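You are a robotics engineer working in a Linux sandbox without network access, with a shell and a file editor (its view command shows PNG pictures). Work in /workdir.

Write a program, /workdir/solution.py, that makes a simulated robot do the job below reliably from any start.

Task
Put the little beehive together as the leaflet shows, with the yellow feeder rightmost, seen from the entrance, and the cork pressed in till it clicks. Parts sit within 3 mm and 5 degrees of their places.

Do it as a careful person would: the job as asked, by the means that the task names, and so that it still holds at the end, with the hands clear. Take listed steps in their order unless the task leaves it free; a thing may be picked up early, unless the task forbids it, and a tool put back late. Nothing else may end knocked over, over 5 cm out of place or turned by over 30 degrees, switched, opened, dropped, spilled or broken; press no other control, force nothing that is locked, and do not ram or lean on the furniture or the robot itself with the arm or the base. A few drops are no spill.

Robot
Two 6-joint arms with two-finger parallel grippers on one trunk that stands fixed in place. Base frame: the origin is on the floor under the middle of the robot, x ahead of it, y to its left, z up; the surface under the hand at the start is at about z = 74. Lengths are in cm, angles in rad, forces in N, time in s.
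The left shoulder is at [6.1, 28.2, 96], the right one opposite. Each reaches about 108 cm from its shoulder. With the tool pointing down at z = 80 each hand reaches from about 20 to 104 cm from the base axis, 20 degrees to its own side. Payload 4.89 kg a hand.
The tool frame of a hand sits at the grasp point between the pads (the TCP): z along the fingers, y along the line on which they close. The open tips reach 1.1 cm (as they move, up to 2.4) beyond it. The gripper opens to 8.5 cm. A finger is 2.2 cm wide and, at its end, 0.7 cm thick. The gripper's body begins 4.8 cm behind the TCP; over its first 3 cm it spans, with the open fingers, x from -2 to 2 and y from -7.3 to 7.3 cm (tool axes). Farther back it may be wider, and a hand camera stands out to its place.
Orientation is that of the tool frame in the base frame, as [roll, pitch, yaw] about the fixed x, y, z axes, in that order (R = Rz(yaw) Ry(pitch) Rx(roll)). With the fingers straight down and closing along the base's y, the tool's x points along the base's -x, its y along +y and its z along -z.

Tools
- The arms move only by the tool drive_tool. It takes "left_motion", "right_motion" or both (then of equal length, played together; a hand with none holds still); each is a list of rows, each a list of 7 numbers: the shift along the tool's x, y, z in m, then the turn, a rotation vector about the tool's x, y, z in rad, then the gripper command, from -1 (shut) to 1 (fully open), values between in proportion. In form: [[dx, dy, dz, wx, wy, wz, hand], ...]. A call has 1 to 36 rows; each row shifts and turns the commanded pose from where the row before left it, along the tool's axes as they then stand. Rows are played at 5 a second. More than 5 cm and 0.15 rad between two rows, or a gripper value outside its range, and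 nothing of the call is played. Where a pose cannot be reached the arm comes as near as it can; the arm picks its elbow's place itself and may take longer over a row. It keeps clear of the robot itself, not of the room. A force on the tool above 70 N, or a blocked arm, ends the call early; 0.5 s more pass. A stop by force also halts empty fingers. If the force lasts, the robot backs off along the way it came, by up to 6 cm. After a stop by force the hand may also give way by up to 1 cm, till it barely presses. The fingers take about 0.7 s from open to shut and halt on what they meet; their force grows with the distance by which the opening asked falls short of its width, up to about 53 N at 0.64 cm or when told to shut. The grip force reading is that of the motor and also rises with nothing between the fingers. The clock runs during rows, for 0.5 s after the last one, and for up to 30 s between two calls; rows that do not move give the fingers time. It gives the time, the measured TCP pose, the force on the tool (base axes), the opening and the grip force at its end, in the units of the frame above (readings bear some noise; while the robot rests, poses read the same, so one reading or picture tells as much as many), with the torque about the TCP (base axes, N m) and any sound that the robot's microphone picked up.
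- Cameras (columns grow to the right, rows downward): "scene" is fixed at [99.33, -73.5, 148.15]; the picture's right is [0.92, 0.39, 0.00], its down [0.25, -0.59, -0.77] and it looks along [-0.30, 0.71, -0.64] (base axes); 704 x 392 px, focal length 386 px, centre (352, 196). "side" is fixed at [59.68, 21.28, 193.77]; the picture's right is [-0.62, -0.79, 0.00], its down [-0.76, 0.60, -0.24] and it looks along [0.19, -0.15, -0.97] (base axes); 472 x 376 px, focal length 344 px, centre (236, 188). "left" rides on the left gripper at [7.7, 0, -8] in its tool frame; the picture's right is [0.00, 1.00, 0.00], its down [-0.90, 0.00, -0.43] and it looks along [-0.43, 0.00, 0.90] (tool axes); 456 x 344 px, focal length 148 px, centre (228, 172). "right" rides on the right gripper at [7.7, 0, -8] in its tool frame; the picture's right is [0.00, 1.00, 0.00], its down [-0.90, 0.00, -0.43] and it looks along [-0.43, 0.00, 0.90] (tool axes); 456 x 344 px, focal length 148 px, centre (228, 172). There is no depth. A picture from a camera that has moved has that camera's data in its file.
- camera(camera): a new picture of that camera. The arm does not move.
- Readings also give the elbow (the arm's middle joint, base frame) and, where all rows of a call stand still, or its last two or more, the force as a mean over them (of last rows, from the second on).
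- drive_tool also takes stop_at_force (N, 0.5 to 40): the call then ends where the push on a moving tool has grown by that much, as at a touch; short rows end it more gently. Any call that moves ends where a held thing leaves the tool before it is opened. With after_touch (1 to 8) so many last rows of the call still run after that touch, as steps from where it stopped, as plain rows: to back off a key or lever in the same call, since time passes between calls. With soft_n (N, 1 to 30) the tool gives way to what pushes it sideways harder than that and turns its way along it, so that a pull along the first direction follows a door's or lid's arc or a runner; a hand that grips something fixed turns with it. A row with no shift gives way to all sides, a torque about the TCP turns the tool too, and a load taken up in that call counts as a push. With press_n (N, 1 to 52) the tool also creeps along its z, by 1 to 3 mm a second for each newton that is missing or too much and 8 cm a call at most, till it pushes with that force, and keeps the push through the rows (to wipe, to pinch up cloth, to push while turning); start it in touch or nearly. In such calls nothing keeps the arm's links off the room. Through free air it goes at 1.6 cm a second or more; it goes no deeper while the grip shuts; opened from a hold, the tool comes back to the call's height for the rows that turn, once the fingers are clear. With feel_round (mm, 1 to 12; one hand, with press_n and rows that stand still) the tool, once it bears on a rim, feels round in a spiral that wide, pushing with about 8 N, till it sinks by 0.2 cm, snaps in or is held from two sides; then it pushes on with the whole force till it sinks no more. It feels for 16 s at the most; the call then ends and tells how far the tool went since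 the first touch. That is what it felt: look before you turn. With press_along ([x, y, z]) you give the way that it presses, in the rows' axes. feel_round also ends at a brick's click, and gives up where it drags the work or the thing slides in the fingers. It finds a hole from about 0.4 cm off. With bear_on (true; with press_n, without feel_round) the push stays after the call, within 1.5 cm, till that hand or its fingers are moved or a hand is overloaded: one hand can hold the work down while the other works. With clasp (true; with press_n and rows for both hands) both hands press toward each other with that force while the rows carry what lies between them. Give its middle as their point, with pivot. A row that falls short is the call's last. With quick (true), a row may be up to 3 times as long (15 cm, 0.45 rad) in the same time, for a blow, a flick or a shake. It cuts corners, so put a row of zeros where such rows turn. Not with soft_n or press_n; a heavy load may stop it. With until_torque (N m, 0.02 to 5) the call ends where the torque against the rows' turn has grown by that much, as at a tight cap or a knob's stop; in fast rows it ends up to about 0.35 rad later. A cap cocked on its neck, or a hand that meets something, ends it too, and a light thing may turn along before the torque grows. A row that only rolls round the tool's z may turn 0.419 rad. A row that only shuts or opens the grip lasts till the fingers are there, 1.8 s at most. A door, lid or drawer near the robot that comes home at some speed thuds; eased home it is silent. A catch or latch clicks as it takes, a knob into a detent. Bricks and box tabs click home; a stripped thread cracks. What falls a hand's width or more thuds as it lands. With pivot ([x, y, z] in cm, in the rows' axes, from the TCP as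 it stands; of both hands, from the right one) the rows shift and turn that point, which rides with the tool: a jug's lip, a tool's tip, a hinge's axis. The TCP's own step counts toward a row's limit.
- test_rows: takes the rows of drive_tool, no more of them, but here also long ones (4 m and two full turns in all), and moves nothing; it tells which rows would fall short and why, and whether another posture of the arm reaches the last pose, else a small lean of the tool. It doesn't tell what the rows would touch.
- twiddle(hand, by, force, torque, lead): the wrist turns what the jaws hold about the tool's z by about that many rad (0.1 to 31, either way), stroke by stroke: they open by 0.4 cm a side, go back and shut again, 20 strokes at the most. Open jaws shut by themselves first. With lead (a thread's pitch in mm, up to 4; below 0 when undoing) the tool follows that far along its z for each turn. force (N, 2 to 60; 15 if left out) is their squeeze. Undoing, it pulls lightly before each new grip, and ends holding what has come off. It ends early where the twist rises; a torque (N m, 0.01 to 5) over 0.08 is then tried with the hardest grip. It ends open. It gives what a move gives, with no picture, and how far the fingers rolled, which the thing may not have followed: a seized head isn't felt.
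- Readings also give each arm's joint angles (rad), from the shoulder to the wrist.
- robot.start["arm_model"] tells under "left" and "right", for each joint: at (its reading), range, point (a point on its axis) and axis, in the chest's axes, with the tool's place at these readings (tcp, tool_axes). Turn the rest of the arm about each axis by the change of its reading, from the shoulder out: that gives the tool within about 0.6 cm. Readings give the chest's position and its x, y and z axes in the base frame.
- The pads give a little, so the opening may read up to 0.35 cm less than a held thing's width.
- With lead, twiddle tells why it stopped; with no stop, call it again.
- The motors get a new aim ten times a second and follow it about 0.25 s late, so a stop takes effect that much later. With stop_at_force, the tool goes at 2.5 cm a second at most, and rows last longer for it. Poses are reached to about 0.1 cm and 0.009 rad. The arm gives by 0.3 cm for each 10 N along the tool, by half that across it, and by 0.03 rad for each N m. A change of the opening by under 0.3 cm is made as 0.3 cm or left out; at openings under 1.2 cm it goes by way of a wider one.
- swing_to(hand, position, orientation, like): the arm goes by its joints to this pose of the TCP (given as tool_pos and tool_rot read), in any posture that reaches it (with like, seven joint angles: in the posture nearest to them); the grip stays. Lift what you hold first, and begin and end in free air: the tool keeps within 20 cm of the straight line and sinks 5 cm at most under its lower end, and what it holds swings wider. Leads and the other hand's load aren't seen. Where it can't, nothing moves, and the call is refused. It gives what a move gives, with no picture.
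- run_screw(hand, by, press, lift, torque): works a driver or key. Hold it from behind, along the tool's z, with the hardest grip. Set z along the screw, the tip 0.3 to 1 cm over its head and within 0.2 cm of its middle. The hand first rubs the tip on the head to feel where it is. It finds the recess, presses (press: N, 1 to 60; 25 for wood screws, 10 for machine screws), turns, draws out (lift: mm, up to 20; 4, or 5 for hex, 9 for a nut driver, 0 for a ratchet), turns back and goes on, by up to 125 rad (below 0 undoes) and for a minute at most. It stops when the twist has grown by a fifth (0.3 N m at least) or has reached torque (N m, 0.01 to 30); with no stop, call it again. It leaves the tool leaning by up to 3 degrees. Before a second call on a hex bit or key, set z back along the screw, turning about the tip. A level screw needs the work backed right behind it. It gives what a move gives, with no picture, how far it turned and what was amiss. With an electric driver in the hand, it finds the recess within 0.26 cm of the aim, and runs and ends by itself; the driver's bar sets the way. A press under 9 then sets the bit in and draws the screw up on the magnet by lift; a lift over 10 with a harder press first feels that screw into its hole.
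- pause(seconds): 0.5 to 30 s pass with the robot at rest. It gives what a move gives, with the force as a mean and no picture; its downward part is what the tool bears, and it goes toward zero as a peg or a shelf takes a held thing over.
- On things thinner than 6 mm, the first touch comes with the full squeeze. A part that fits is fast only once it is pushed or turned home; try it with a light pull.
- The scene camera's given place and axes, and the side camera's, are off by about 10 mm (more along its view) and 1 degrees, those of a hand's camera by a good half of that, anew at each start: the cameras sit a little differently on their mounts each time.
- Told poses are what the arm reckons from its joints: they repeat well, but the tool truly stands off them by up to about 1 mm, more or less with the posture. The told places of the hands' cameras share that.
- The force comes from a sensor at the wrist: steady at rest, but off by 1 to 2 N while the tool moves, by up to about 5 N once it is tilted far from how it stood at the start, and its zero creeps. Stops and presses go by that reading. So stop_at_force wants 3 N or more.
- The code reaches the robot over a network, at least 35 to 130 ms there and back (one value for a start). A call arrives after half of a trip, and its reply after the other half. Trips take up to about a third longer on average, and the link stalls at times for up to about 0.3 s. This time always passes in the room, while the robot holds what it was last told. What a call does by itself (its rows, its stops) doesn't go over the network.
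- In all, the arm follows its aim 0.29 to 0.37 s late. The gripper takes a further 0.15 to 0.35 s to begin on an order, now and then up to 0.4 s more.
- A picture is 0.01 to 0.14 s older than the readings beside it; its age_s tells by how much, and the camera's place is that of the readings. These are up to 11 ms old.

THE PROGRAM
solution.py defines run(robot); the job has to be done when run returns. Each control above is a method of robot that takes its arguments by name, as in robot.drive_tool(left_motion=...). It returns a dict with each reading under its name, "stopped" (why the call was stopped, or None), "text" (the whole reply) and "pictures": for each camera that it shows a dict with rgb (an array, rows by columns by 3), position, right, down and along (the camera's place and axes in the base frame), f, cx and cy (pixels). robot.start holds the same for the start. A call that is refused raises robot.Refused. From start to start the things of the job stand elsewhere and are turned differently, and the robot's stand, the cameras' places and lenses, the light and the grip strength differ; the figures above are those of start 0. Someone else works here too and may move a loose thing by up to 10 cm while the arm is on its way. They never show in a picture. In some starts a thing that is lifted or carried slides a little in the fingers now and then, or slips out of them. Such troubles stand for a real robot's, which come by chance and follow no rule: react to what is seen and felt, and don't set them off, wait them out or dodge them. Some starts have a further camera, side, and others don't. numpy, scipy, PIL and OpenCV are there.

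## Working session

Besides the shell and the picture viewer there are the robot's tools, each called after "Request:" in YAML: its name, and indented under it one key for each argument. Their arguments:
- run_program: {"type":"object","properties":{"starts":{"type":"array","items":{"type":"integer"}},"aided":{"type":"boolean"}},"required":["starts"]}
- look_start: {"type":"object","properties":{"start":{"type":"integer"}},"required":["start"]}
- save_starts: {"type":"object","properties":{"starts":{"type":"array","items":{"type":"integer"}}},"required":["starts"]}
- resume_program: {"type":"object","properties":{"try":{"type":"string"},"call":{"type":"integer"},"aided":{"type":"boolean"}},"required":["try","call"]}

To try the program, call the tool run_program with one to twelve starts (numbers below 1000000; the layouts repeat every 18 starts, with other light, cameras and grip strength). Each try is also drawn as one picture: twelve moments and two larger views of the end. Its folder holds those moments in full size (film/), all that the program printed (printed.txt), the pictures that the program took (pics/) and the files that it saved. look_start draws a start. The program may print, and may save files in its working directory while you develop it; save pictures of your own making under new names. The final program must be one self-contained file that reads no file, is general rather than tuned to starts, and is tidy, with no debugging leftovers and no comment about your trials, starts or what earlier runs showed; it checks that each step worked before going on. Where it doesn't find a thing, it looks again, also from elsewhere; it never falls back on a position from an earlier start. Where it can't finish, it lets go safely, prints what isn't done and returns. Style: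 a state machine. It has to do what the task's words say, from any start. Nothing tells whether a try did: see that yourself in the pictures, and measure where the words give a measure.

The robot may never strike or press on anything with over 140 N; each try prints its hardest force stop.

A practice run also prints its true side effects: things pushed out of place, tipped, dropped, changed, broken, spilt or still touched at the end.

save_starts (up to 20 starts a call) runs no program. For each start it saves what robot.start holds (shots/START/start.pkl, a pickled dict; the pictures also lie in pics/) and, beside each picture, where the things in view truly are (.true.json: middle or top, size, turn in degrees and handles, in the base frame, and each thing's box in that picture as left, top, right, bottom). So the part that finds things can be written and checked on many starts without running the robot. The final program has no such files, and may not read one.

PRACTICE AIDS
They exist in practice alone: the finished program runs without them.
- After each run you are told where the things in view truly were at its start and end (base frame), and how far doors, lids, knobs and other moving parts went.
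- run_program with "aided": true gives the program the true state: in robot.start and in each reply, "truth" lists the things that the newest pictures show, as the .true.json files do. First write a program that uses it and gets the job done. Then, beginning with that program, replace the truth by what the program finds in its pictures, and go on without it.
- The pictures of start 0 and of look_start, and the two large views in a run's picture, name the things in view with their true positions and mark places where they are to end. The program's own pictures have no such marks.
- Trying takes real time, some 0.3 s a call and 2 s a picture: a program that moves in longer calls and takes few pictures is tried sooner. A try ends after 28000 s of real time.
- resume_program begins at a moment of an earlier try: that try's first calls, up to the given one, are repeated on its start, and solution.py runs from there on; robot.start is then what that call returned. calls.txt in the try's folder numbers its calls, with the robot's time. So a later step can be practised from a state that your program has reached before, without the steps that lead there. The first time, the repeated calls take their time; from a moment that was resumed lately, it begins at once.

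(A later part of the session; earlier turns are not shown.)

```bash
cd /workdir && wc -l src/*.py dev/debug.py && ls runs 2>/dev/null | tail -5; ls
```

```text
    93 src/a_head.py
   120 src/b_solids.py
    46 src/c_gripper.py
   241 src/d_view.py
   226 src/e_parts.py
   438 src/f_search.py
   145 src/g_arm.py
   325 src/h_plan.py
   194 src/i_hand.py
   519 src/j_machine.py
   107 dev/debug.py
  2454 total
029_start112
029_start113
029_start114
029_start115
029_start116
build.sh
dev
pics
runs
shots
solution.py
src
src_old
start0
tr.sh
```

```bash
cd /workdir && cat src/j_machine.py
```

```text
# -------------------------------------------------------------------------------- state machine

TOUR = ((72, 8, 0.0), (88, 8, 0.2), (88, 56, 0.2), (72, 56, 0.0))    # x, y and lean of the left hand's viewpoints
GOOD_MATCH, LEAST_MATCH = 0.55, 0.35
MOST_ATTEMPTS = 24      # at one step
MOST_STATIONS = 14      # places that one search looks at
SEAT_FORCE, DRAG_FORCE, CORK_FORCE = 5.0, 5.0, 52.0
TIER_PLAY = 0.12        # by which a tier is aimed off the one below, so that their play doesn't add up
HEADROOMS = (11, 5, 0)  # over all known things, on which a missing part may lie
NUDGES = 0.14 * np.array([(0, 0), (1, 0), (-1, 0), (0, 1), (0, -1), (2, 0), (-2, 0), (1, 1), (-1, -1), (1, -1),
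                          (-1, 1), (0, 2), (0, -2), (3, 0), (-3, 0)])     # along and across a part that won't go in


class State(enum.Enum):
    SURVEY = enum.auto()        # look over the table and find the parts
    SEARCH = enum.auto()        # look again, from elsewhere, for what is missing
    INSPECT = enum.auto()       # look at the hive from all sides after trouble there
    CHOOSE = enum.auto()        # choose the next part, hand, grasp and goal
    APPROACH = enum.auto()      # go over the part and see where it stands now
    DRAG = enum.auto()          # pull a part that can't be taken into the open
    GRASP = enum.auto()
    CARRY = enum.auto()
    SEAT = enum.auto()          # lower the part into its place in the hive
    SET_DOWN = enum.auto()      # lower it onto the table
    PRESS = enum.auto()         # push the cork home
    CHECK = enum.auto()         # see whether the part sits where it should
    RECOVER = enum.auto()       # take stock after trouble
    FINISH = enum.auto()
    DONE = enum.auto()


def levelled(thing):
    """The thing's pose, set upright on its support if it is nearly so, and the leeway for fitting it from there."""
    height = thing.pose[2, 3] - TABLE_HEIGHT
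    level = min(thing.kind.levels, key=lambda each: abs(each - height))
    if abs(level - height) > 0.7 or tilt_of(thing.pose) > 0.08:
        return thing.pose, (0.2, 0.2, 0.1, 0.04, 0.04, 0.04)
    return upright(*thing.pose[:2, 3], TABLE_HEIGHT + level, yaw_of(thing.pose)), (0.3, 0.3, 0.08, 0.005, 0.005, 0.04)


def misfit(thing, goal):
    """How far the thing's middle is off its goal sideways, and by how much it stands proud where it is highest."""
    off = thing.points - carried(goal, thing.kind.model.points)
    return np.linalg.norm(off[:, :2].mean(axis=0)), off[:, 2].max()


def slipped(view, thing, pads, others, canted):
    """A held thing's pose after a look at it: as it was, unless it has clearly moved between the pads.

    It may slide down; a frame that is held near its end may swing as it does, and a canted one may stay askew.
    """
    place = inverse(pads) @ thing.pose
    give = np.outer((1, 0.1), (0.1, 0.1, 0.1) if thing.kind in TIERS else (0.02, 0.02, 0.03)).ravel()
    lever = abs(carried(place, thing.kind.model.middle)[1]) * (thing.kind in RACK_OF)

    def trial(drop, more, reaches=(12, 5, 2)):
        found = align(lambda pose: [edge_marks(view, [(thing.kind.model, place)], pose, others)],
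                      pads @ shift(z=-drop), give + more, reaches)
        move = inverse(pads) @ found.pose
        return found.match, -move[2, 3], rotation_vector(move)

    options = [(max(trial(0, 0, (3, 2))[0], 0.3), np.eye(4))]
    for swing, least, margin in [(0, 0.27, 0.08)] + [(0.02 + 0.06 * lever, 0.15, 0.14)] * int(lever > 1):
        match, sunk, turned = trial(0.45, (0, 0, 0.5, swing, 0, 0))
        if sunk > least:
            slide = shift(z=-sunk) @ turn(x=turned[0] if swing else 0)
            options.append((match - margin - 0.3 * max(sunk - 0.7, 0), slide))
    if canted:
        match, _, turned = trial(0, (0, 0, 0.1, 0, 0.13, 0))
        options.append((match - 0.07, turn(y=turned[1])))
    return pads @ max(options, key=lambda each: each[0])[1] @ place


class Builder:
    """Builds the hive.  Each state is a method that returns the next state."""

    def __init__(self, robot):
        self.hands = [Hand(robot, name) for name in HANDS]
        self.scene = Scene()
        self.planner = Planner([hand.arm for hand in self.hands], self.scene)
        self.site = None        # where the hive is to stand
        self.plan = None
        self.first_view = None  # of the part that is about to be taken
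        self.axis = None        # a point of the upright line at which the last tier was aimed
        self.setbacks = 0       # since the part in the hand was taken
        self.in_doubt = False   # whether there was trouble at the hive since it was last inspected
        self.attempts = 0       # since the hive last grew
        self.problem = None

    def run(self):
        """Goes from state to state; whatever goes wrong in one leads to RECOVER."""
        state = State.SURVEY
        while state is not State.DONE:
            try:
                state = getattr(self, state.name.lower())()
            except Exception as trouble:
                self.problem, self.attempts = str(trouble), self.attempts + 1
                if isinstance(trouble, Trouble) and trouble.lost:
                    self.scene.forget(trouble.lost)
                elif state in (State.CARRY, State.SEAT, State.PRESS, State.CHECK) and self.plan.place is not None:
                    self.in_doubt = True
                state = State.DONE if state is State.FINISH else State.RECOVER

    @property
    def hand(self):
        return self.hands[self.plan.side]

    @property
    def goal(self):
        return self.plan.goal if self.plan.place is None else self.scene.floor.pose @ self.plan.place

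    @property
    def skyline(self):
        return Skyline(self.scene.without(*(hand.held for hand in self.hands)))

    @property
    def failures(self):
        """How often the part at hand has given trouble."""
        return sum(thing is self.plan.thing for thing, _ in self.planner.failed)

    @property
    def corked(self):
        """Whether the part at hand is the cork, and sticks in its hole: pulling it would lift the cover."""
        thing = self.plan.thing
        return (thing.kind is CORK and self.plan.place is not None and misfit(thing, self.goal)[0] < 0.9
                and thing.pose[2, 3] < self.goal[2, 3] + 1.3)

    def sought(self):
        return [kind for kind, count in INVENTORY.items() if len(self.scene.all(kind)) < count]

    def missing(self):
        return [kind for kind in self.sought() if kind.pinches]

    def go_warily(self, hand, goal_for):
        """Takes the hand to the pose that goal_for(skyline) gives, as high over the known things as it can."""
        for headroom in HEADROOMS:
            skyline = Skyline(self.scene.things, headroom)
            with contextlib.suppress(Trouble):
                return hand.travel(goal_for(skyline), skyline)

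    def take_turn(self, hand):
        """Sends the other hand out of this one's way."""
        for other in self.hands:
            if other is not hand and apart(other.pose, other.rest)[0] > 2:
                if self.missing():
                    self.go_warily(other, lambda _: other.rest)
                other.travel(other.rest, self.skyline)

    # ---- seeing

    def relocate(self, members, views, guess, tight, roam=True):
        """Fits things that move as one, each with its place in the first one's frame; False if they aren't seen.

        Where they aren't near the guess, somebody may have moved them: with roam, they are then sought round about.
        A hive that is hidden from these views is taken to stand where it stood.
        """
        lead = members[0][0]
        group = [(thing.kind.model, place) for thing, place in members
                 if place[2, 3] + thing.kind.model.high[2] > lead.kind.model.high[2] - 9]
        others = self.scene.solids(*(thing for thing, _ in members), *(hand.held for hand in self.hands))
        wide = (0.8, 0.8, *tight[2:5], 0.1)
        found = track(views, group, guess, others, tight, (wide, 0.1))
        if lead.place is not None and found.extent < LEAST_EXTENT:
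            return True
        if roam and found.match < GOOD_MATCH:
            x, y, z = guess[:3, 3]
            kind = lead.kind if lead.place is None else dataclasses.replace(lead.kind, levels=(z - TABLE_HEIGHT,))
            twins = [twin.solid for twin in self.scene.all(lead.kind) if twin is not lead]
            for _, pose in self.scene.sightings(views, kind, (x - 14, x + 14, y - 14, y + 14), 1, others)[:2]:
                pose = min(alike_poses(kind, pose), key=lambda each: apart(each, guess)[1])
                other = fit(views, group, pose, others, wide, (5, 2))
                if other.match > max(found.match + 0.1, GOOD_MATCH) and not crowds(kind, other.pose, twins):
                    found = other
        paint = paint_match(views, lead.kind.model, found.pose, others) + 0.2 * (len(members) > 1)
        if found.match < LEAST_MATCH or found.match + paint < 0.7:
            return False
        for thing, place in members:
            thing.pose = found.pose @ place
        return True

    def locate(self, thing, views):
        """Updates a loose thing's pose from close views; False if they don't show it."""
        if thing.kind.loaded:
            return self.relocate([(thing, np.eye(4))] + self.scene.racked(thing), views, *levelled(thing))
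        for rack in self.scene.all(RACK_OF.get(thing.kind)):
            if thing in dict(self.scene.racked(rack)) and self.locate(rack, views):
                return self.relocate([(thing, np.eye(4))], views, thing.pose, (0.05, 0.05, 0.05, 0.005, 0.01, 0.01))
        return self.relocate([(thing, np.eye(4))], views, *levelled(thing))

    def locate_hive(self, views, give=0.1, roam=False):
        """Updates the hive's pose, which may be off by about give, from close views; False if they don't show it."""
        floor = self.scene.floor
        hive = sorted(self.scene.hive, key=lambda thing: (thing.kind not in TIERS, -thing.place[2, 3]))
        height = np.clip(floor.pose[2, 3], TABLE_HEIGHT - 0.15, TABLE_HEIGHT + 0.15)
        guess = upright(*floor.pose[:2, 3], height, yaw_of(floor.pose)) @ hive[0].place
        members = [(thing, inverse(hive[0].place) @ thing.place) for thing in hive]
        seen = self.relocate(members, views, guess, (give, give, give / 3, 0.001, 0.001, give / 10), roam)
        if apart(guess, hive[0].pose)[0] > 2 and len(hive) == 1:
            self.site = floor.place = None
            raise Trouble("the floor has been moved")
        return seen

    def look_holding(self):
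        """Takes a picture, and sees in it whether the part has moved in the fingers."""
        hand, thing, view = self.hand, self.hand.held, self.hand.look()
        canted = thing.kind in RACK_OF and apart(self.plan.taking, self.plan.grasp)[1] > 0.1
        thing.pose = slipped(view, thing, hand.pads, self.scene.solids(thing), canted)
        hand.hold, view.carrying = inverse(hand.pose) @ thing.pose, [thing.solid]
        return view

    def look_past(self):
        """Takes a picture in which the held part only hides things."""
        view = self.hand.look()
        view.carrying = [self.hand.held.solid]
        return view

    def go_beside(self, pose, things):
        """Brings the hand to a place beside this pose from which it has a good view of the things' top."""
        points = np.vstack([thing.points for thing in things])
        points = points[points[:, 2] > points[:, 2].max() - 3]
        solids = [thing.solid for thing in {*self.scene.hive, *things}]
        self.hand.travel(self.hand.vantage(pose, points, self.skyline, solids), self.skyline)

    def look_round(self, point):
        """Views of this point from three sides; what stands near it is located anew."""
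        hand, views = self.hands[int(point[1] < 0)], []
        self.take_turn(hand)
        for heading in (1.4, 0, -1.4):
            self.go_warily(hand, functools.partial(hand.viewpoint, point, heading))
            hand.set_opening(FULL_OPENING)
            views.append(hand.look())
        near = [thing for thing in self.scene.things if np.linalg.norm((thing.middle - point)[:2]) < 16]
        if any(thing.place is not None for thing in near):
            self.locate_hive(views, give=0.3, roam=True)
        for thing in near:
            if thing.place is None:
                self.locate(thing, views)
        return views

    def sits(self, thing, place, views):
        """Fits a part that is at about this place in the hive to the views; True if it is right in it."""
        goal = self.scene.floor.pose @ place
        found = track(views, [(thing.kind.model, np.eye(4))], goal, self.scene.solids(thing),
                      SNUG, ((0.6, 0.6, 1.0, 0.08, 0.08, 0.06), 0.18))
        if found.match < LEAST_MATCH:
            raise Trouble(f"the {thing.kind.name} isn't seen in its place", thing)
        thing.pose = found.pose
        aside, proud = misfit(thing, goal)
        return aside < 0.5 and proud < 0.4

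    def count_in(self, thing, place):
        thing.pose, thing.place, self.attempts = self.scene.floor.pose @ place, place, 0

    def take_stock(self, views):
        """Counts the next part in if the views show that it has come to sit in its place, as a dropped one may."""
        kind, place = STEPS[len(self.scene.hive) - 1]
        for thing in self.scene.loose(kind) if kind is not CORK else ():
            for each in alike_poses(kind, place):
                distance, angle = apart(thing.pose, self.scene.floor.pose @ each)
                if distance < 1.2 and angle < 0.15 and self.sits(thing, each, views):
                    self.count_in(thing, each)

    # ---- states

    def survey(self):
        views = []
        for hand, offset in zip(self.hands, (0, -64)):
            hand.set_opening(FULL_OPENING)
            pictures = [hand.picture()]
            self.take_turn(hand)
            for x, y, lean in TOUR if offset == 0 else TOUR[::-1]:
                hand.follow([tool_down(x, y + offset, TABLE_HEIGHT + 26.5, 0, lean)], step=4.5)
                pictures.append(hand.picture())
            hand.mount_error = mount_error(pictures)[0]
            hand.gain = light_gain([hand.view_of(picture, FULL_OPENING) for picture in pictures])
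            views += [hand.view_of(picture, FULL_OPENING) for picture in pictures]
        for kind in INVENTORY:
            self.scene.discover(views, kind)
        if not self.scene.things:
            raise Trouble("nothing is seen on the table")
        self.scene.outline_surface()
        return State.SEARCH if self.missing() else State.CHOOSE

    def search(self):
        stations, last = [np.array([x, y, TABLE_HEIGHT]) for x in (74, 96) for y in (-48, -16, 16, 48)], HANDY
        if self.scene.lost:
            last = self.scene.lost.middle
            stations.sort(key=lambda station: np.linalg.norm(station - last))
            stations.insert(0, np.r_[last[:2], min(last[2], self.skyline.grown[2][Skyline.cells(last)])])
        visited, views, guesses = [], [], []
        while stations and self.missing():
            visited.append(stations.pop(0))
            views += self.look_round(visited[-1])
            for kind in self.sought():
                doubtful = self.scene.discover(views, kind, visited)
                guesses += [(score, thing) for score, thing in doubtful if not thing.far_from(visited)]
                hints = [thing.middle for score, thing in doubtful if score > HINT_SCORE and thing.far_from(visited)]
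                stations = hints[:len(visited) + len(stations) < MOST_STATIONS] + stations
        for _, thing in sorted(guesses, key=lambda each: np.linalg.norm((each[1].middle - last)[:2]) / 150 - each[0]):
            if thing.kind.pinches and self.scene.has_room(thing):
                self.scene.things.append(thing)
        if self.missing():
            self.problem = "not found: " + ", ".join(kind.name for kind in self.missing())
            return State.FINISH
        if views and self.scene.hive and np.linalg.norm((visited[-1] - self.scene.floor.middle)[:2]) < 16:
            self.in_doubt = False
            self.take_stock(views[-3:])
        return State.CHOOSE

    def inspect(self):
        self.in_doubt = False
        top = max(thing.points[:, 2].max() for thing in self.scene.hive)
        self.take_stock(self.look_round(np.r_[self.scene.floor.pose[:2, 3], top]))
        return State.CHOOSE

    def choose(self):
        if len(self.scene.hive) > len(STEPS) or self.attempts > MOST_ATTEMPTS:
            return State.FINISH
        if self.in_doubt and self.scene.hive:
            return State.INSPECT
        if self.site is None:
            self.scene.outline_surface()
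            self.site = self.planner.site()
        floor = self.scene.floor
        if floor.place is None and same_place(FLOOR, floor.pose, self.site, 1.5):
            floor.place = np.eye(4)
        plan = self.planner.next_move(self.site) or self.planner.last_resort()
        if plan is None:
            self.problem = "no grasp and no way were found for the next part"
            self.attempts += MOST_ATTEMPTS // 3 + 1
            for thing in self.scene.loose(self.scene.next_kind):
                self.scene.forget(thing)
            return State.SEARCH if self.attempts <= MOST_ATTEMPTS else State.FINISH
        self.plan, self.setbacks, self.attempts = plan, 0, self.attempts + 1
        return State.APPROACH

    def approach(self):
        hand, thing, planned = self.hand, self.plan.thing, self.plan.thing.pose
        self.take_turn(hand)
        hand.travel(self.plan.way_in[0], self.skyline)
        hand.set_opening(self.plan.opening)
        self.first_view = hand.look()
        if not self.locate(thing, [self.first_view]):
            self.scene.forget(thing)
            return State.SEARCH
        if not same_place(thing.kind, planned, thing.pose, 1.0):
            return State.CHOOSE
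        return State.DRAG if self.plan.dragging else State.GRASP

    def drag(self):
        hand, thing, (entry, aim) = self.hand, self.plan.thing, self.plan.way_in
        move = shift(*(self.goal - thing.pose)[:2, 3])
        self.planner.dragged.append(thing.middle)
        hand.follow([raised(entry, hand.pose[2, 3] - entry[2, 3])])
        if hand.feel(raised(aim, -0.8), force=4):
            with contextlib.suppress(Trouble):
                hand.follow([move @ hand.pose], FEELING_STEP, **hand.pushing(DRAG_FORCE))
        thing.pose = self.goal
        hand.rise(self.skyline)
        self.scene.forget(thing)
        return State.SEARCH

    def grasp(self):
        hand, plan, thing = self.hand, self.plan, self.plan.thing
        entry, aim = plan.way_in
        hand.follow([raised(entry, hand.pose[2, 3] - entry[2, 3])])
        touched = hand.follow([entry, aim], FEELING_STEP, stop_at_force=4) and hand.pose[2, 3] > aim[2, 3] + 0.3
        view = hand.look()
        if touched or not self.locate(thing, [view]) or apart(aim, thing.pose @ plan.taking)[0] > 0.7:
            raise Trouble(f"the {thing.kind.name} wasn't between the fingers")
        if apart(aim, thing.pose @ plan.taking)[0] < 0.45:
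            self.locate(thing, [self.first_view, view])
        if apart(hand.pose, thing.pose @ plan.taking)[0] > 0.2:
            hand.feel(thing.pose @ plan.taking, force=4)
        off = inverse(hand.pose) @ thing.pose @ plan.taking
        hand.set_opening(0)
        if abs(hand.width - plan.pinch.width + 0.1) > 0.35:
            raise Trouble(f"the fingers didn't shut on the {thing.kind.name}")
        hand.take(thing, shift(off[0, 3], 0, off[2, 3]) @ turn(y=rotation_vector(off)[1]) @ inverse(plan.grasp))
        if self.corked:
            return State.PRESS
        hand.rise(self.skyline)
        self.look_holding()
        return State.CARRY

    def carry(self):
        hand = self.hand
        if self.plan.place is not None:
            self.go_beside(self.goal @ inverse(hand.hold), self.scene.hive)
            if not self.locate_hive([self.look_holding()], give=0.3) and not self.failures:
                raise Trouble("the hive isn't seen where it stood")
        hand.travel(self.goal @ inverse(hand.hold), self.skyline)
        return State.SET_DOWN if self.plan.place is None else State.PRESS if hand.held.kind is CORK else State.SEAT

    def lower(self, height, nudge=(0, 0)):
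        """Brings the held part over its goal, and down to this height over it or to a touch."""
        hand = self.hand
        aim = self.goal @ shift(*nudge) @ inverse(hand.hold)
        hand.feel(raised(aim, hand.pose[2, 3] - aim[2, 3]), SEAT_FORCE)
        slow = max(height, 1.0)
        if (hand.pose[2, 3] < aim[2, 3] + slow + 0.3 or not hand.feel(raised(aim, slow), SEAT_FORCE)) and height < slow:
            hand.feel(raised(aim, height), SEAT_FORCE, step=0.2)

    def release(self):
        self.hand.let_go(self.plan.release)
        self.hand.feel(raised(self.hand.pose, 3), force=8)

    def lay_down(self):
        """Lowers what the hand holds onto whatever is under it, and lets it go."""
        self.hand.feel(raised(self.hand.pose, TABLE_HEIGHT - 0.5 - self.hand.held.points[:, 2].min()), SEAT_FORCE)
        self.release()

    def seat(self):
        hand, thing, hanging = self.hand, self.plan.thing, self.plan.thing.kind in RACK_OF
        self.locate_hive([self.look_holding()])
        if hanging:
            self.lower(2.8)
            self.locate_hive([self.look_past()])
        plumb = np.zeros(2)
        if thing.kind in TIERS and self.axis is not None:
            plumb = carried(inverse(self.goal), self.axis)[:2].clip(-TIER_PLAY, TIER_PLAY)
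        around = list(NUDGES[:, ::-1] if hanging else NUDGES)
        nudges, lowest, allowed = [plumb + each for each in around], np.inf, 0.7 if hanging else 0.33
        while nudges:
            nudge = nudges.pop(0)
            self.lower(-0.5, nudge)
            self.locate_hive([self.look_past() if hanging else self.look_holding()])
            proud = thing.pose[2, 3] - self.goal[2, 3]
            if proud < allowed:
                self.axis = carried(self.goal, np.r_[plumb, 0]) if thing.kind in TIERS else self.axis
                self.release()
                return State.CHECK
            if proud < lowest - 0.5:
                nudges, lowest = [nudge + each for each in around[1:]], proud
            allowed += 0.015
            hand.feel(raised(hand.pose, 0.9), force=14)
            self.locate_hive([self.look_holding()])
        raise Trouble(f"the {thing.kind.name} doesn't go into its place")

    def set_down(self):
        hand, thing = self.hand, self.plan.thing
        self.look_holding()
        self.lower(-0.5)
        if misfit(thing, self.goal)[1] > 1.2:
            raise Trouble(f"something is in the way of the {thing.kind.name}")
        self.release()
        if not self.locate(thing, [hand.look()]):
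            self.scene.forget(thing)
        return State.SEARCH if self.missing() else State.CHOOSE

    def press(self):
        hand = self.hand
        self.locate_hive([self.look_holding()])
        self.lower(-0.5)
        hand.push_down(CORK_FORCE, soft_n=SOFT_FORCE)
        if not hand.clicked and self.failures > 0:
            hand.push_down(CORK_FORCE, feel_round=4)
        self.release()
        hand.set_opening(0)
        hand.feel(self.goal @ self.plan.grasp, force=4, step=0.3)
        hand.push_down(CORK_FORCE, soft_n=SOFT_FORCE)
        self.release()
        return State.CHECK

    def check(self):
        hand, thing = self.hand, self.plan.thing
        thing.pose = self.goal
        if not (thing.kind is CORK and hand.clicked):
            views = [hand.look()]
            self.go_beside(raised(hand.pose, 2), [thing])
            views.append(hand.look())
            if not (self.sits(thing, self.plan.place, views)
                    or self.locate_hive(views) and self.sits(thing, self.plan.place, views)):
                raise Trouble(f"the {thing.kind.name} doesn't sit in its place")
            if thing.kind is CORK and self.failures < 3:
                raise Trouble("the cork hasn't clicked")
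        self.count_in(thing, self.plan.place)
        return State.CHOOSE

    def recover(self):
        if self.attempts > (3 if self.plan is None else MOST_ATTEMPTS):
            return State.FINISH
        if self.plan is None:
            return State.SEARCH if self.scene.things else State.SURVEY
        hand, thing = self.hand, self.plan.thing
        self.planner.failed.append((thing, self.plan.number))
        self.setbacks += 1
        if self.corked:
            hand.let_go(self.plan.release)
        if hand.held and self.setbacks == 1:
            hand.rise(self.skyline)
            if plan := self.planner.put_down(self.plan, self.scene.floor.pose if self.site is None else self.site):
                self.plan = plan
                return State.CARRY
        if hand.held:
            if self.setbacks > 2:
                hand.back_out()
            self.lay_down()
            self.scene.forget(thing)
        hand.let_go(hand.opening or min(self.plan.opening, self.plan.release))
        hand.rise(self.skyline)
        return State.SEARCH if self.missing() else State.CHOOSE

    def finish(self):
        left = [kind.name for kind, _ in STEPS[max(len(self.scene.hive) - 1, 0):]]
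        print(f"Not done ({self.problem}): {', '.join(left)}" if left else "The hive is built.")
        for hand in self.hands:
            with contextlib.suppress(Trouble):
                if hand.held:
                    self.lay_down()
                hand.rise(self.skyline)
                hand.travel(hand.rest, self.skyline)
        return State.DONE


def run(robot):
    Builder(robot).run()
```

```bash
cd /workdir && cat src/h_plan.py
```

```text
# ------------------------------------------------------------------------------------- planning

CANTS = np.radians([0, -11, 11, -22, 22])
STAGING_COST = 2.5      # of setting a part down on the way, in the measure of the arms' strain
HANDY = np.array([76.0, 0.0, TABLE_HEIGHT])     # where both arms work with ease
MOVING_COST = 10.0      # of building elsewhere than where the floor stands
EASY_BUILD = 30.0       # the cost of a whole hive up to which no better site is sought


@functools.cache
def grasps(kind):
    """All ways to take a part of this kind: the pinches, the tool's poses in the part's frame, and drawbacks."""
    ways = [(pinch, side, lean) for pinch in kind.pinches for side in (-np.pi / 2, np.pi / 2) for lean in pinch.leans]
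    poses = [pinch.tips @ tool_down(0, 0, 1.1 * abs(np.sin(lean)), side, lean) @ shift(z=-tip_length(pinch.width))
             for pinch, side, lean in ways]
    return ([pinch for pinch, _, _ in ways], np.array(poses),
            np.array([pinch.drawback + (lean / 0.45) ** 2 for pinch, _, lean in ways]))


@dataclasses.dataclass
class Plan:
    """How one hand takes a thing to its goal."""
    thing: Thing
    side: int               # which hand
    number: int             # of the grasp
    taking: np.ndarray      # the tool's pose in the thing's frame as the fingers shut
    goal: np.ndarray
    opening: float          # when going down to take it
    release: float          # when letting go
    cost: float
    place: np.ndarray = None    # of the goal in the floor's frame, where it lies in the hive
    dragging: bool = False      # whether the shut finger tips drag it there instead

    @property
    def pinch(self):
        return grasps(self.thing.kind)[0][self.number]

    @property
    def grasp(self):
        return grasps(self.thing.kind)[1][self.number]

    @property
    def way_in(self):
        """The last two poses on the way to taking the thing: from above, as far as the way it lies allows."""
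        aim, across = self.thing.pose @ self.taking, (self.thing.pose @ self.pinch.tips)[:3, 0]
        return [shift(*3 * (UP if self.dragging else unit(UP - across * across[2]))) @ aim, aim]


def raised(poses, height):
    return shift(z=height) @ poses


def alike_poses(kind, pose):
    return [pose @ turn(z=angle) for angle in np.arange(kind.symmetry) * 2 * np.pi / kind.symmetry]


def entry_height(kind):
    """From how far above its place in the hive the part is lowered."""
    return kind.model.high[2] + LUG_DEPTH + 1.2 if kind in RACK_OF else {BLOCK: 3.5, CORK: 3.5}.get(kind, 2.2)


def finger_room(pinch, tool, own, solids):
    """The widest of the pinch's openings that has room at this pose, and what its tightness costs."""
    best = None, np.inf
    for rank, opening in enumerate(pinch.openings):
        hand = gripper(opening), tool
        gap = min(clearance(hand, solid) for solid in solids if solid is not TABLE)
        if min(gap, clearance(hand, own), clearance(hand, TABLE)) > 0.05:
            best = min(best, (opening, 0.2 * rank + 2.5 * max(0.7 - gap, 0)), key=lambda each: each[1])
            if gap > 0.7:
                break
    return best


def cheapest(plans):
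    return min(filter(None, plans), key=lambda plan: plan.cost, default=None)


class Planner:
    """Chooses hands, grasps and places."""

    def __init__(self, arms, scene):
        self.arms, self.scene = arms, scene
        self.failed = []        # (thing, number of the grasp) of attempts that went wrong
        self.dragged = []       # places from which a part had to be dragged
        self.in_hand = None     # the plan of a thing that is still held

    def reach_costs(self, kind, poses, lift, solids=()):
        """For each hand, each of the part's poses and each grasp: the arm's strain there and when lifted."""
        tools = np.array(poses)[:, None] @ grasps(kind)[1]
        return np.array([np.maximum(arm.strain(tools, solids), arm.strain(raised(tools, lift))) for arm in self.arms])

    def takings(self, thing, solids=()):
        """For each hand and grasp: the cost, and the tool's pose in the thing's frame.

        A narrow part that stands on the table may be taken with the fingers canted; it tips as they shut.
        """
        pinches, places, drawbacks = grasps(thing.kind)
        narrow = min(thing.kind.model.high[:2]) < 1 and thing.pose[2, 3] < TABLE_HEIGHT + 0.5 and not thing.tipped
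        cants = CANTS if narrow else CANTS[:1]
        middles = np.array([pinch.tips for pinch in pinches]) @ shift(z=0.7)
        ways = np.array([middles @ turn(y=cant) @ np.linalg.inv(middles) @ places for cant in cants])
        costs = np.array([np.maximum(arm.strain(thing.pose @ ways, solids), arm.strain(raised(thing.pose @ ways, 2)))
                          for arm in self.arms]) + 5 * np.abs(cants)[:, None] + drawbacks
        for number in (number for failed, number in self.failed if failed is thing):
            near = np.linalg.norm(middles[:, :3, 3] - middles[number, :3, 3], axis=1) < 1
            costs += 0.8 * near * (middles[:, :3, 0] @ middles[number, :3, 0]) ** 2
            costs[..., number] += 0.6
        if self.in_hand:
            costs[:] = np.inf
            costs[self.in_hand.side, 0, self.in_hand.number] = 0
        return costs.min(axis=1, keepdims=True), ways[costs.argmin(axis=1), np.arange(len(places))]

    def placing_costs(self, kind, goal):
        return self.reach_costs(kind, alike_poses(kind, goal), entry_height(kind)).min(axis=1, keepdims=True)

    def access(self, thing, solids):
        """The least that it costs to take the thing among these solids."""
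        costs, ways = self.takings(thing, solids)
        best = np.inf
        for side, _, number in zip(*np.unravel_index(np.argsort(costs, axis=None)[:80], costs.shape)):
            if costs[side, 0, number] < best:
                room = finger_room(grasps(thing.kind)[0][number], thing.pose @ ways[side, number], thing.solid, solids)
                best = min(best, costs[side, 0, number] + room[1])
        return best

    def transfer(self, thing, goals, lift, goal_costs=0.0):
        """The least awkward way to bring the thing to one of the goals, lowering it by lift; None if there is none."""
        kind, solids, skyline = thing.kind, self.scene.solids(thing), Skyline(self.scene.without(thing))
        pinches, places, _ = grasps(kind)
        costs, ways = self.takings(thing, solids)
        costs = costs + self.reach_costs(kind, goals, lift, solids) + np.reshape(goal_costs, (-1, 1))
        for arm, cost in zip(self.arms, costs):
            rolls = arm.postures(np.array([thing.pose, *goals])[:, None] @ places)[1]
            cost += 0.1 * np.abs(rolls[1:] - rolls[0])
        room = functools.cache(lambda side, n: finger_room(pinches[n], thing.pose @ ways[side, n], thing.solid, solids))
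        best, tried = None, np.zeros(len(pinches))
        for side, choice, number in zip(*np.unravel_index(np.argsort(costs, axis=None), costs.shape)):
            cost, goal, bound = costs[side, choice, number], goals[choice], best.cost - 0.2 if best else np.inf
            if cost >= bound or tried.sum() > 150:
                break
            opening, tightness = room(side, number)
            if cost + tightness >= bound or tried[number] > (60 if self.in_hand else 5):
                continue
            tried[number] += 1
            start, end = thing.pose @ ways[side, number], goal @ places[number]
            release, end_tightness = finger_room(pinches[number], end, (kind.model, goal), solids)
            cost += tightness + 0.3 * end_tightness
            body = body_points(opening, (kind.model, inverse(places[number])))
            if cost < bound and route(self.arms[side], skyline, body, start, end):
                best = Plan(thing, side, number, ways[side, number], goal, opening, release, cost)
        return best

    def free_spots(self, thing, margin, rest=np.eye(4), added=(), ignored=()):
        """Poses on the table at which the thing would rest clear of the others by the margin."""
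        free = Skyline([*self.scene.without(thing, *ignored), *added]).tops <= TABLE_HEIGHT
        room = cv2.distanceTransform(np.uint8(free), cv2.DIST_L2, 5) * self.scene.surface
        middles = np.argwhere(room[::2, ::2] > margin) * 2 + Skyline.CORNER
        outline, spots = carried(rest, thing.kind.model.points)[:, :2], []
        footprint = np.array(list(itertools.product(*np.linspace(outline.min(axis=0), outline.max(axis=0), 9).T)))
        for yaw in np.arange(24) * np.pi / 12:
            fits = room[Skyline.cells(middles[:, None] + footprint @ turn(z=yaw)[:2, :2].T)].min(axis=1) > margin
            spots.append(np.tile(upright(0, 0, TABLE_HEIGHT, yaw) @ rest, (fits.sum(), 1, 1)))
            spots[-1][:, :2, 3] += middles[fits]
        return np.vstack(spots)

    def staging(self, thing, site):
        """A plan that sets the thing down where it can be taken anew, beside the finished hive.

        A fallen part that can't be set on its feet at once is brought into the open as it lies, or onto
        another side, so that it can be then.
        """
        kind, hive = thing.kind, [(FLOOR.model, site)] + [(each.model, site @ place) for each, place in STEPS]
        _, places, drawbacks = grasps(kind)
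        into_hive = drawbacks + self.placing_costs(kind, site @ dict(STEPS)[kind])
        onto_feet, onto_side = (np.where(sign * places[:, 2, 2] > 0.6, drawbacks, np.inf) for sign in (-1, 1))
        feet, *sides, back = rests(kind)
        as_it_lies = [rest for rest in sides + [back] if thing.tipped and tilt_of(rest @ inverse(thing.pose)) < 0.8][:1]
        sides = [side for side in sides if thing.tipped and tilt_of(side @ inverse(thing.pose)) >= 0.8]
        for lying, onward in (([feet], into_hive), (as_it_lies, onto_feet), (sides, onto_feet),
                              (as_it_lies, onto_side)):
            for margin in (4.5, 2.5, 1.5) if lying else ():
                spots = np.vstack([self.free_spots(thing, margin, rest, [Thing(FLOOR, site)]) for rest in lying])
                spots = np.random.default_rng(0).permutation(spots)[:150 * (1 + 2 * thing.tipped)]
                if len(spots):
                    costs = (onward + self.reach_costs(kind, spots, 4, hive)).min(axis=(0, 2))
                    brink = 0.1 * np.maximum(self.scene.depth[0] + 10 - spots[:, 0, 3], 0)
                    if plan := self.transfer(thing, spots, 3, costs + brink + STAGING_COST):
                        return plan
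        return None

    def drags(self, thing, on_hive):
        """Level moves that would bring a part into the open, each with its cost, the cheapest first."""
        solids, moves = self.scene.solids(thing), []
        for angle in np.arange(16) * np.pi / 8:
            bumps = 0.0
            for length in (0.6, 1.2, 1.8, 2.5) if on_hive else np.arange(1.5, 31, 1.5):
                move = length * np.array([np.cos(angle), np.sin(angle), 0])
                moved = Thing(thing.kind, shift(*move) @ thing.pose)
                gap = min(clearance(moved.solid, solid, 4) for solid in solids if solid is not TABLE)
                bumps += 10 * max(-gap, 0)
                if not on_hive and (bumps > 20 or not self.scene.surface[Skyline.cells(moved.middle)]):
                    break
                if length == 2.5 or length % 4.5 == 0:
                    stale = sum(np.linalg.norm(moved.middle - place) < 4 for place in self.dragged)
                    moves.append((bumps - gap + 0.1 * length + 0.2 * np.linalg.norm(moved.middle - HANDY) + 5 * stale
                                  + (0 if on_hive else min(self.access(moved, solids), 16)), move))
        return sorted(moves, key=lambda each: each[0])

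    def dragging(self, thing):
        """A plan that drags a part which can't be taken into the open; None if there is none."""
        solids, skyline = self.scene.solids(thing), Skyline(self.scene.things)
        depth = cast([thing.solid], thing.middle + 20 * UP, -UP[None])[0][0]
        on_hive = crowds(thing.kind, thing.pose, [self.scene.floor.solid])
        if not np.isfinite(depth) or on_hive and thing.kind not in (BLOCK, CORK):
            return None
        tools = np.array([tool_down(*thing.middle + (20 - depth) * UP, yaw, lean) @ shift(z=-tip_length(0))
                          for lean in (0, 0.4, 0.8) for yaw in np.arange(12) * np.pi / 6])
        for cost, move in self.drags(thing, on_hive):
            ways = np.array([shift(*share * move) @ tools for share in np.linspace(0, 1, 7)] + [raised(tools, 3)])
            strains = np.array([arm.strain(ways, solids).max(axis=0) for arm in self.arms]) + np.arange(len(tools)) / 20
            for side, number in zip(*np.unravel_index(np.argsort(strains, axis=None), strains.shape)):
                way = ways[:, number]
                if (np.isfinite(strains[side, number])
                        and all(clearance((gripper(0), tool), solid) > 0.2 for tool in way for solid in solids)
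                        and route(self.arms[side], skyline, body_points(FULL_OPENING), way[-1], way[-2])):
                    return Plan(thing, side, 0, inverse(thing.pose) @ tools[number], shift(*move) @ thing.pose,
                                0, 0, cost, dragging=True)
        return None

    def floor_move(self, site):
        """The next move that brings the floor to the site: small parts that are in the way go first."""
        for thing in self.scene.all(BLOCK, CORK):
            if clearance((FLOOR.model, site), thing.solid) < 1:
                return self.staging(thing, site)
        return self.transfer(self.scene.floor, [site], 3)

    def tidying(self, next_kind):
        """A plan for a part that has fallen over, or has fallen onto the hive before its turn."""
        floor = self.scene.floor
        for thing in self.scene.without(*self.scene.hive):
            astray = thing.kind is not next_kind and crowds(thing.kind, thing.pose, [floor.solid])
            if thing.kind.pinches and (thing.tipped or astray) and (plan := self.staging(thing, floor.pose)):
                return plan
        return None

    def rescue(self, step):
        """A plan that fetches a part from behind the hive before this step's tier bars the way to it."""
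        site, kinds = self.scene.floor.pose, [kind for kind, _ in STEPS]
        built = [(kind.model, site @ place) for kind, place in STEPS]
        for thing in self.scene.without(*self.scene.hive):
            if thing.kind in kinds[step + 1:] and apart(thing.pose, site)[0] < 35:
                due = len(kinds) - 1 - kinds[::-1].index(thing.kind)
                now = self.access(thing, self.scene.solids(thing))
                soon = self.access(thing, self.scene.solids(thing) + [built[step]])
                later = self.access(thing, self.scene.solids(thing, *self.scene.all(*kinds[:due])) + built[:due])
                if soon > now + 1 and later > now + STAGING_COST and (plan := self.staging(thing, site)):
                    return plan
        return None

    def put_down(self, plan, site):
        """A plan that frees the hand of what it holds by this plan; None if there is none."""
        planner = Planner(self.arms, self.scene)
        planner.in_hand = plan
        if plan.thing.kind is FLOOR:
            return planner.transfer(plan.thing, [*self.free_spots(plan.thing, 1.5)[::10], site], 3)
        return planner.staging(plan.thing, site)

    def next_move(self, site):
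        """The next plan on the way to a hive at this site; None if there is none."""
        floor = self.scene.floor
        if floor.place is None:
            return self.floor_move(site)
        step = len(self.scene.hive) - 1
        kind, place = STEPS[step]
        if plan := self.tidying(kind) or kind in (DEEP_BOX, SHALLOW_BOX) and self.rescue(step):
            return plan
        things = [thing for thing in self.scene.loose(kind) if not thing.tipped]
        on_hive = [thing for thing in things if crowds(kind, thing.pose, [floor.solid])]
        goals = alike_poses(kind, floor.pose @ place)
        plan = cheapest(self.transfer(thing, goals, entry_height(kind)) for thing in on_hive or things)
        if plan:
            plan.place = inverse(floor.pose) @ plan.goal
        if not plan or plan.cost > STAGING_COST + 1.5 and not on_hive:
            plan = cheapest([plan] + [self.staging(thing, floor.pose) for thing in on_hive or things])
        return plan

    def last_resort(self):
        """A plan that shifts a part for which there is no other: the next one, or one in the way of the floor."""
        kinds = [self.scene.next_kind] if self.scene.hive else [BLOCK, CORK]
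        return cheapest(self.dragging(thing) for kind in kinds for thing in self.scene.loose(kind))

    def rehearse(self, site):
        """What it would cost to build the whole hive at this site; steps that can't be done count dearly."""
        scene, total = self.scene.copy(), 0.0
        planner = Planner(self.arms, scene)
        for _ in range(len(STEPS) + 8):
            if scene.floor.place is None and same_place(FLOOR, scene.floor.pose, site, 1.5):
                scene.floor.place = np.eye(4)
            plan = planner.next_move(site) if len(scene.hive) <= len(STEPS) else None
            if plan is None:
                break
            plan.thing.pose, plan.thing.place, total = plan.goal, plan.place, total + plan.cost + plan.cost ** 2 / 5
        return total + 100 * (len(STEPS) + 1 - len(scene.hive))

    def site_strain(self, site):
        """About how awkward it is for the arms to put the parts together at this site."""
        return sum((self.placing_costs(kind, site @ place) + grasps(kind)[2]).min(axis=(1, 2)).clip(0, 4).mean()
                   * INVENTORY[kind] for kind, place in dict(STEPS).items())

    def site(self):
        """Where to build: where the floor stands, unless the arms work much more easily elsewhere."""
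        floor, small = self.scene.floor, self.scene.all(BLOCK, CORK)
        options = [(self.rehearse(floor.pose), floor.pose)]
        if options[0][0] > EASY_BUILD:
            spots = self.free_spots(floor, 1.9, ignored=small)
            spots = sorted(spots, key=lambda spot: np.hypot(*spot[:2, 3] * [1, 2]) + 10 * abs(spot[0, 0]))[:300:2]
            in_the_way = [sum(clearance((FLOOR.model, spot), thing.solid) < 1 for thing in small) for spot in spots]
            costs = [self.site_strain(spot) + STAGING_COST * count for spot, count in zip(spots, in_the_way)]
            for index in np.argsort(costs):
                if len(options) < 6 and not any(same_place(FLOOR, spots[index], site, 3) for _, site in options):
                    options.append((self.rehearse(spots[index]) + MOVING_COST, spots[index]))
        return min(options, key=lambda each: each[0])[1]
```

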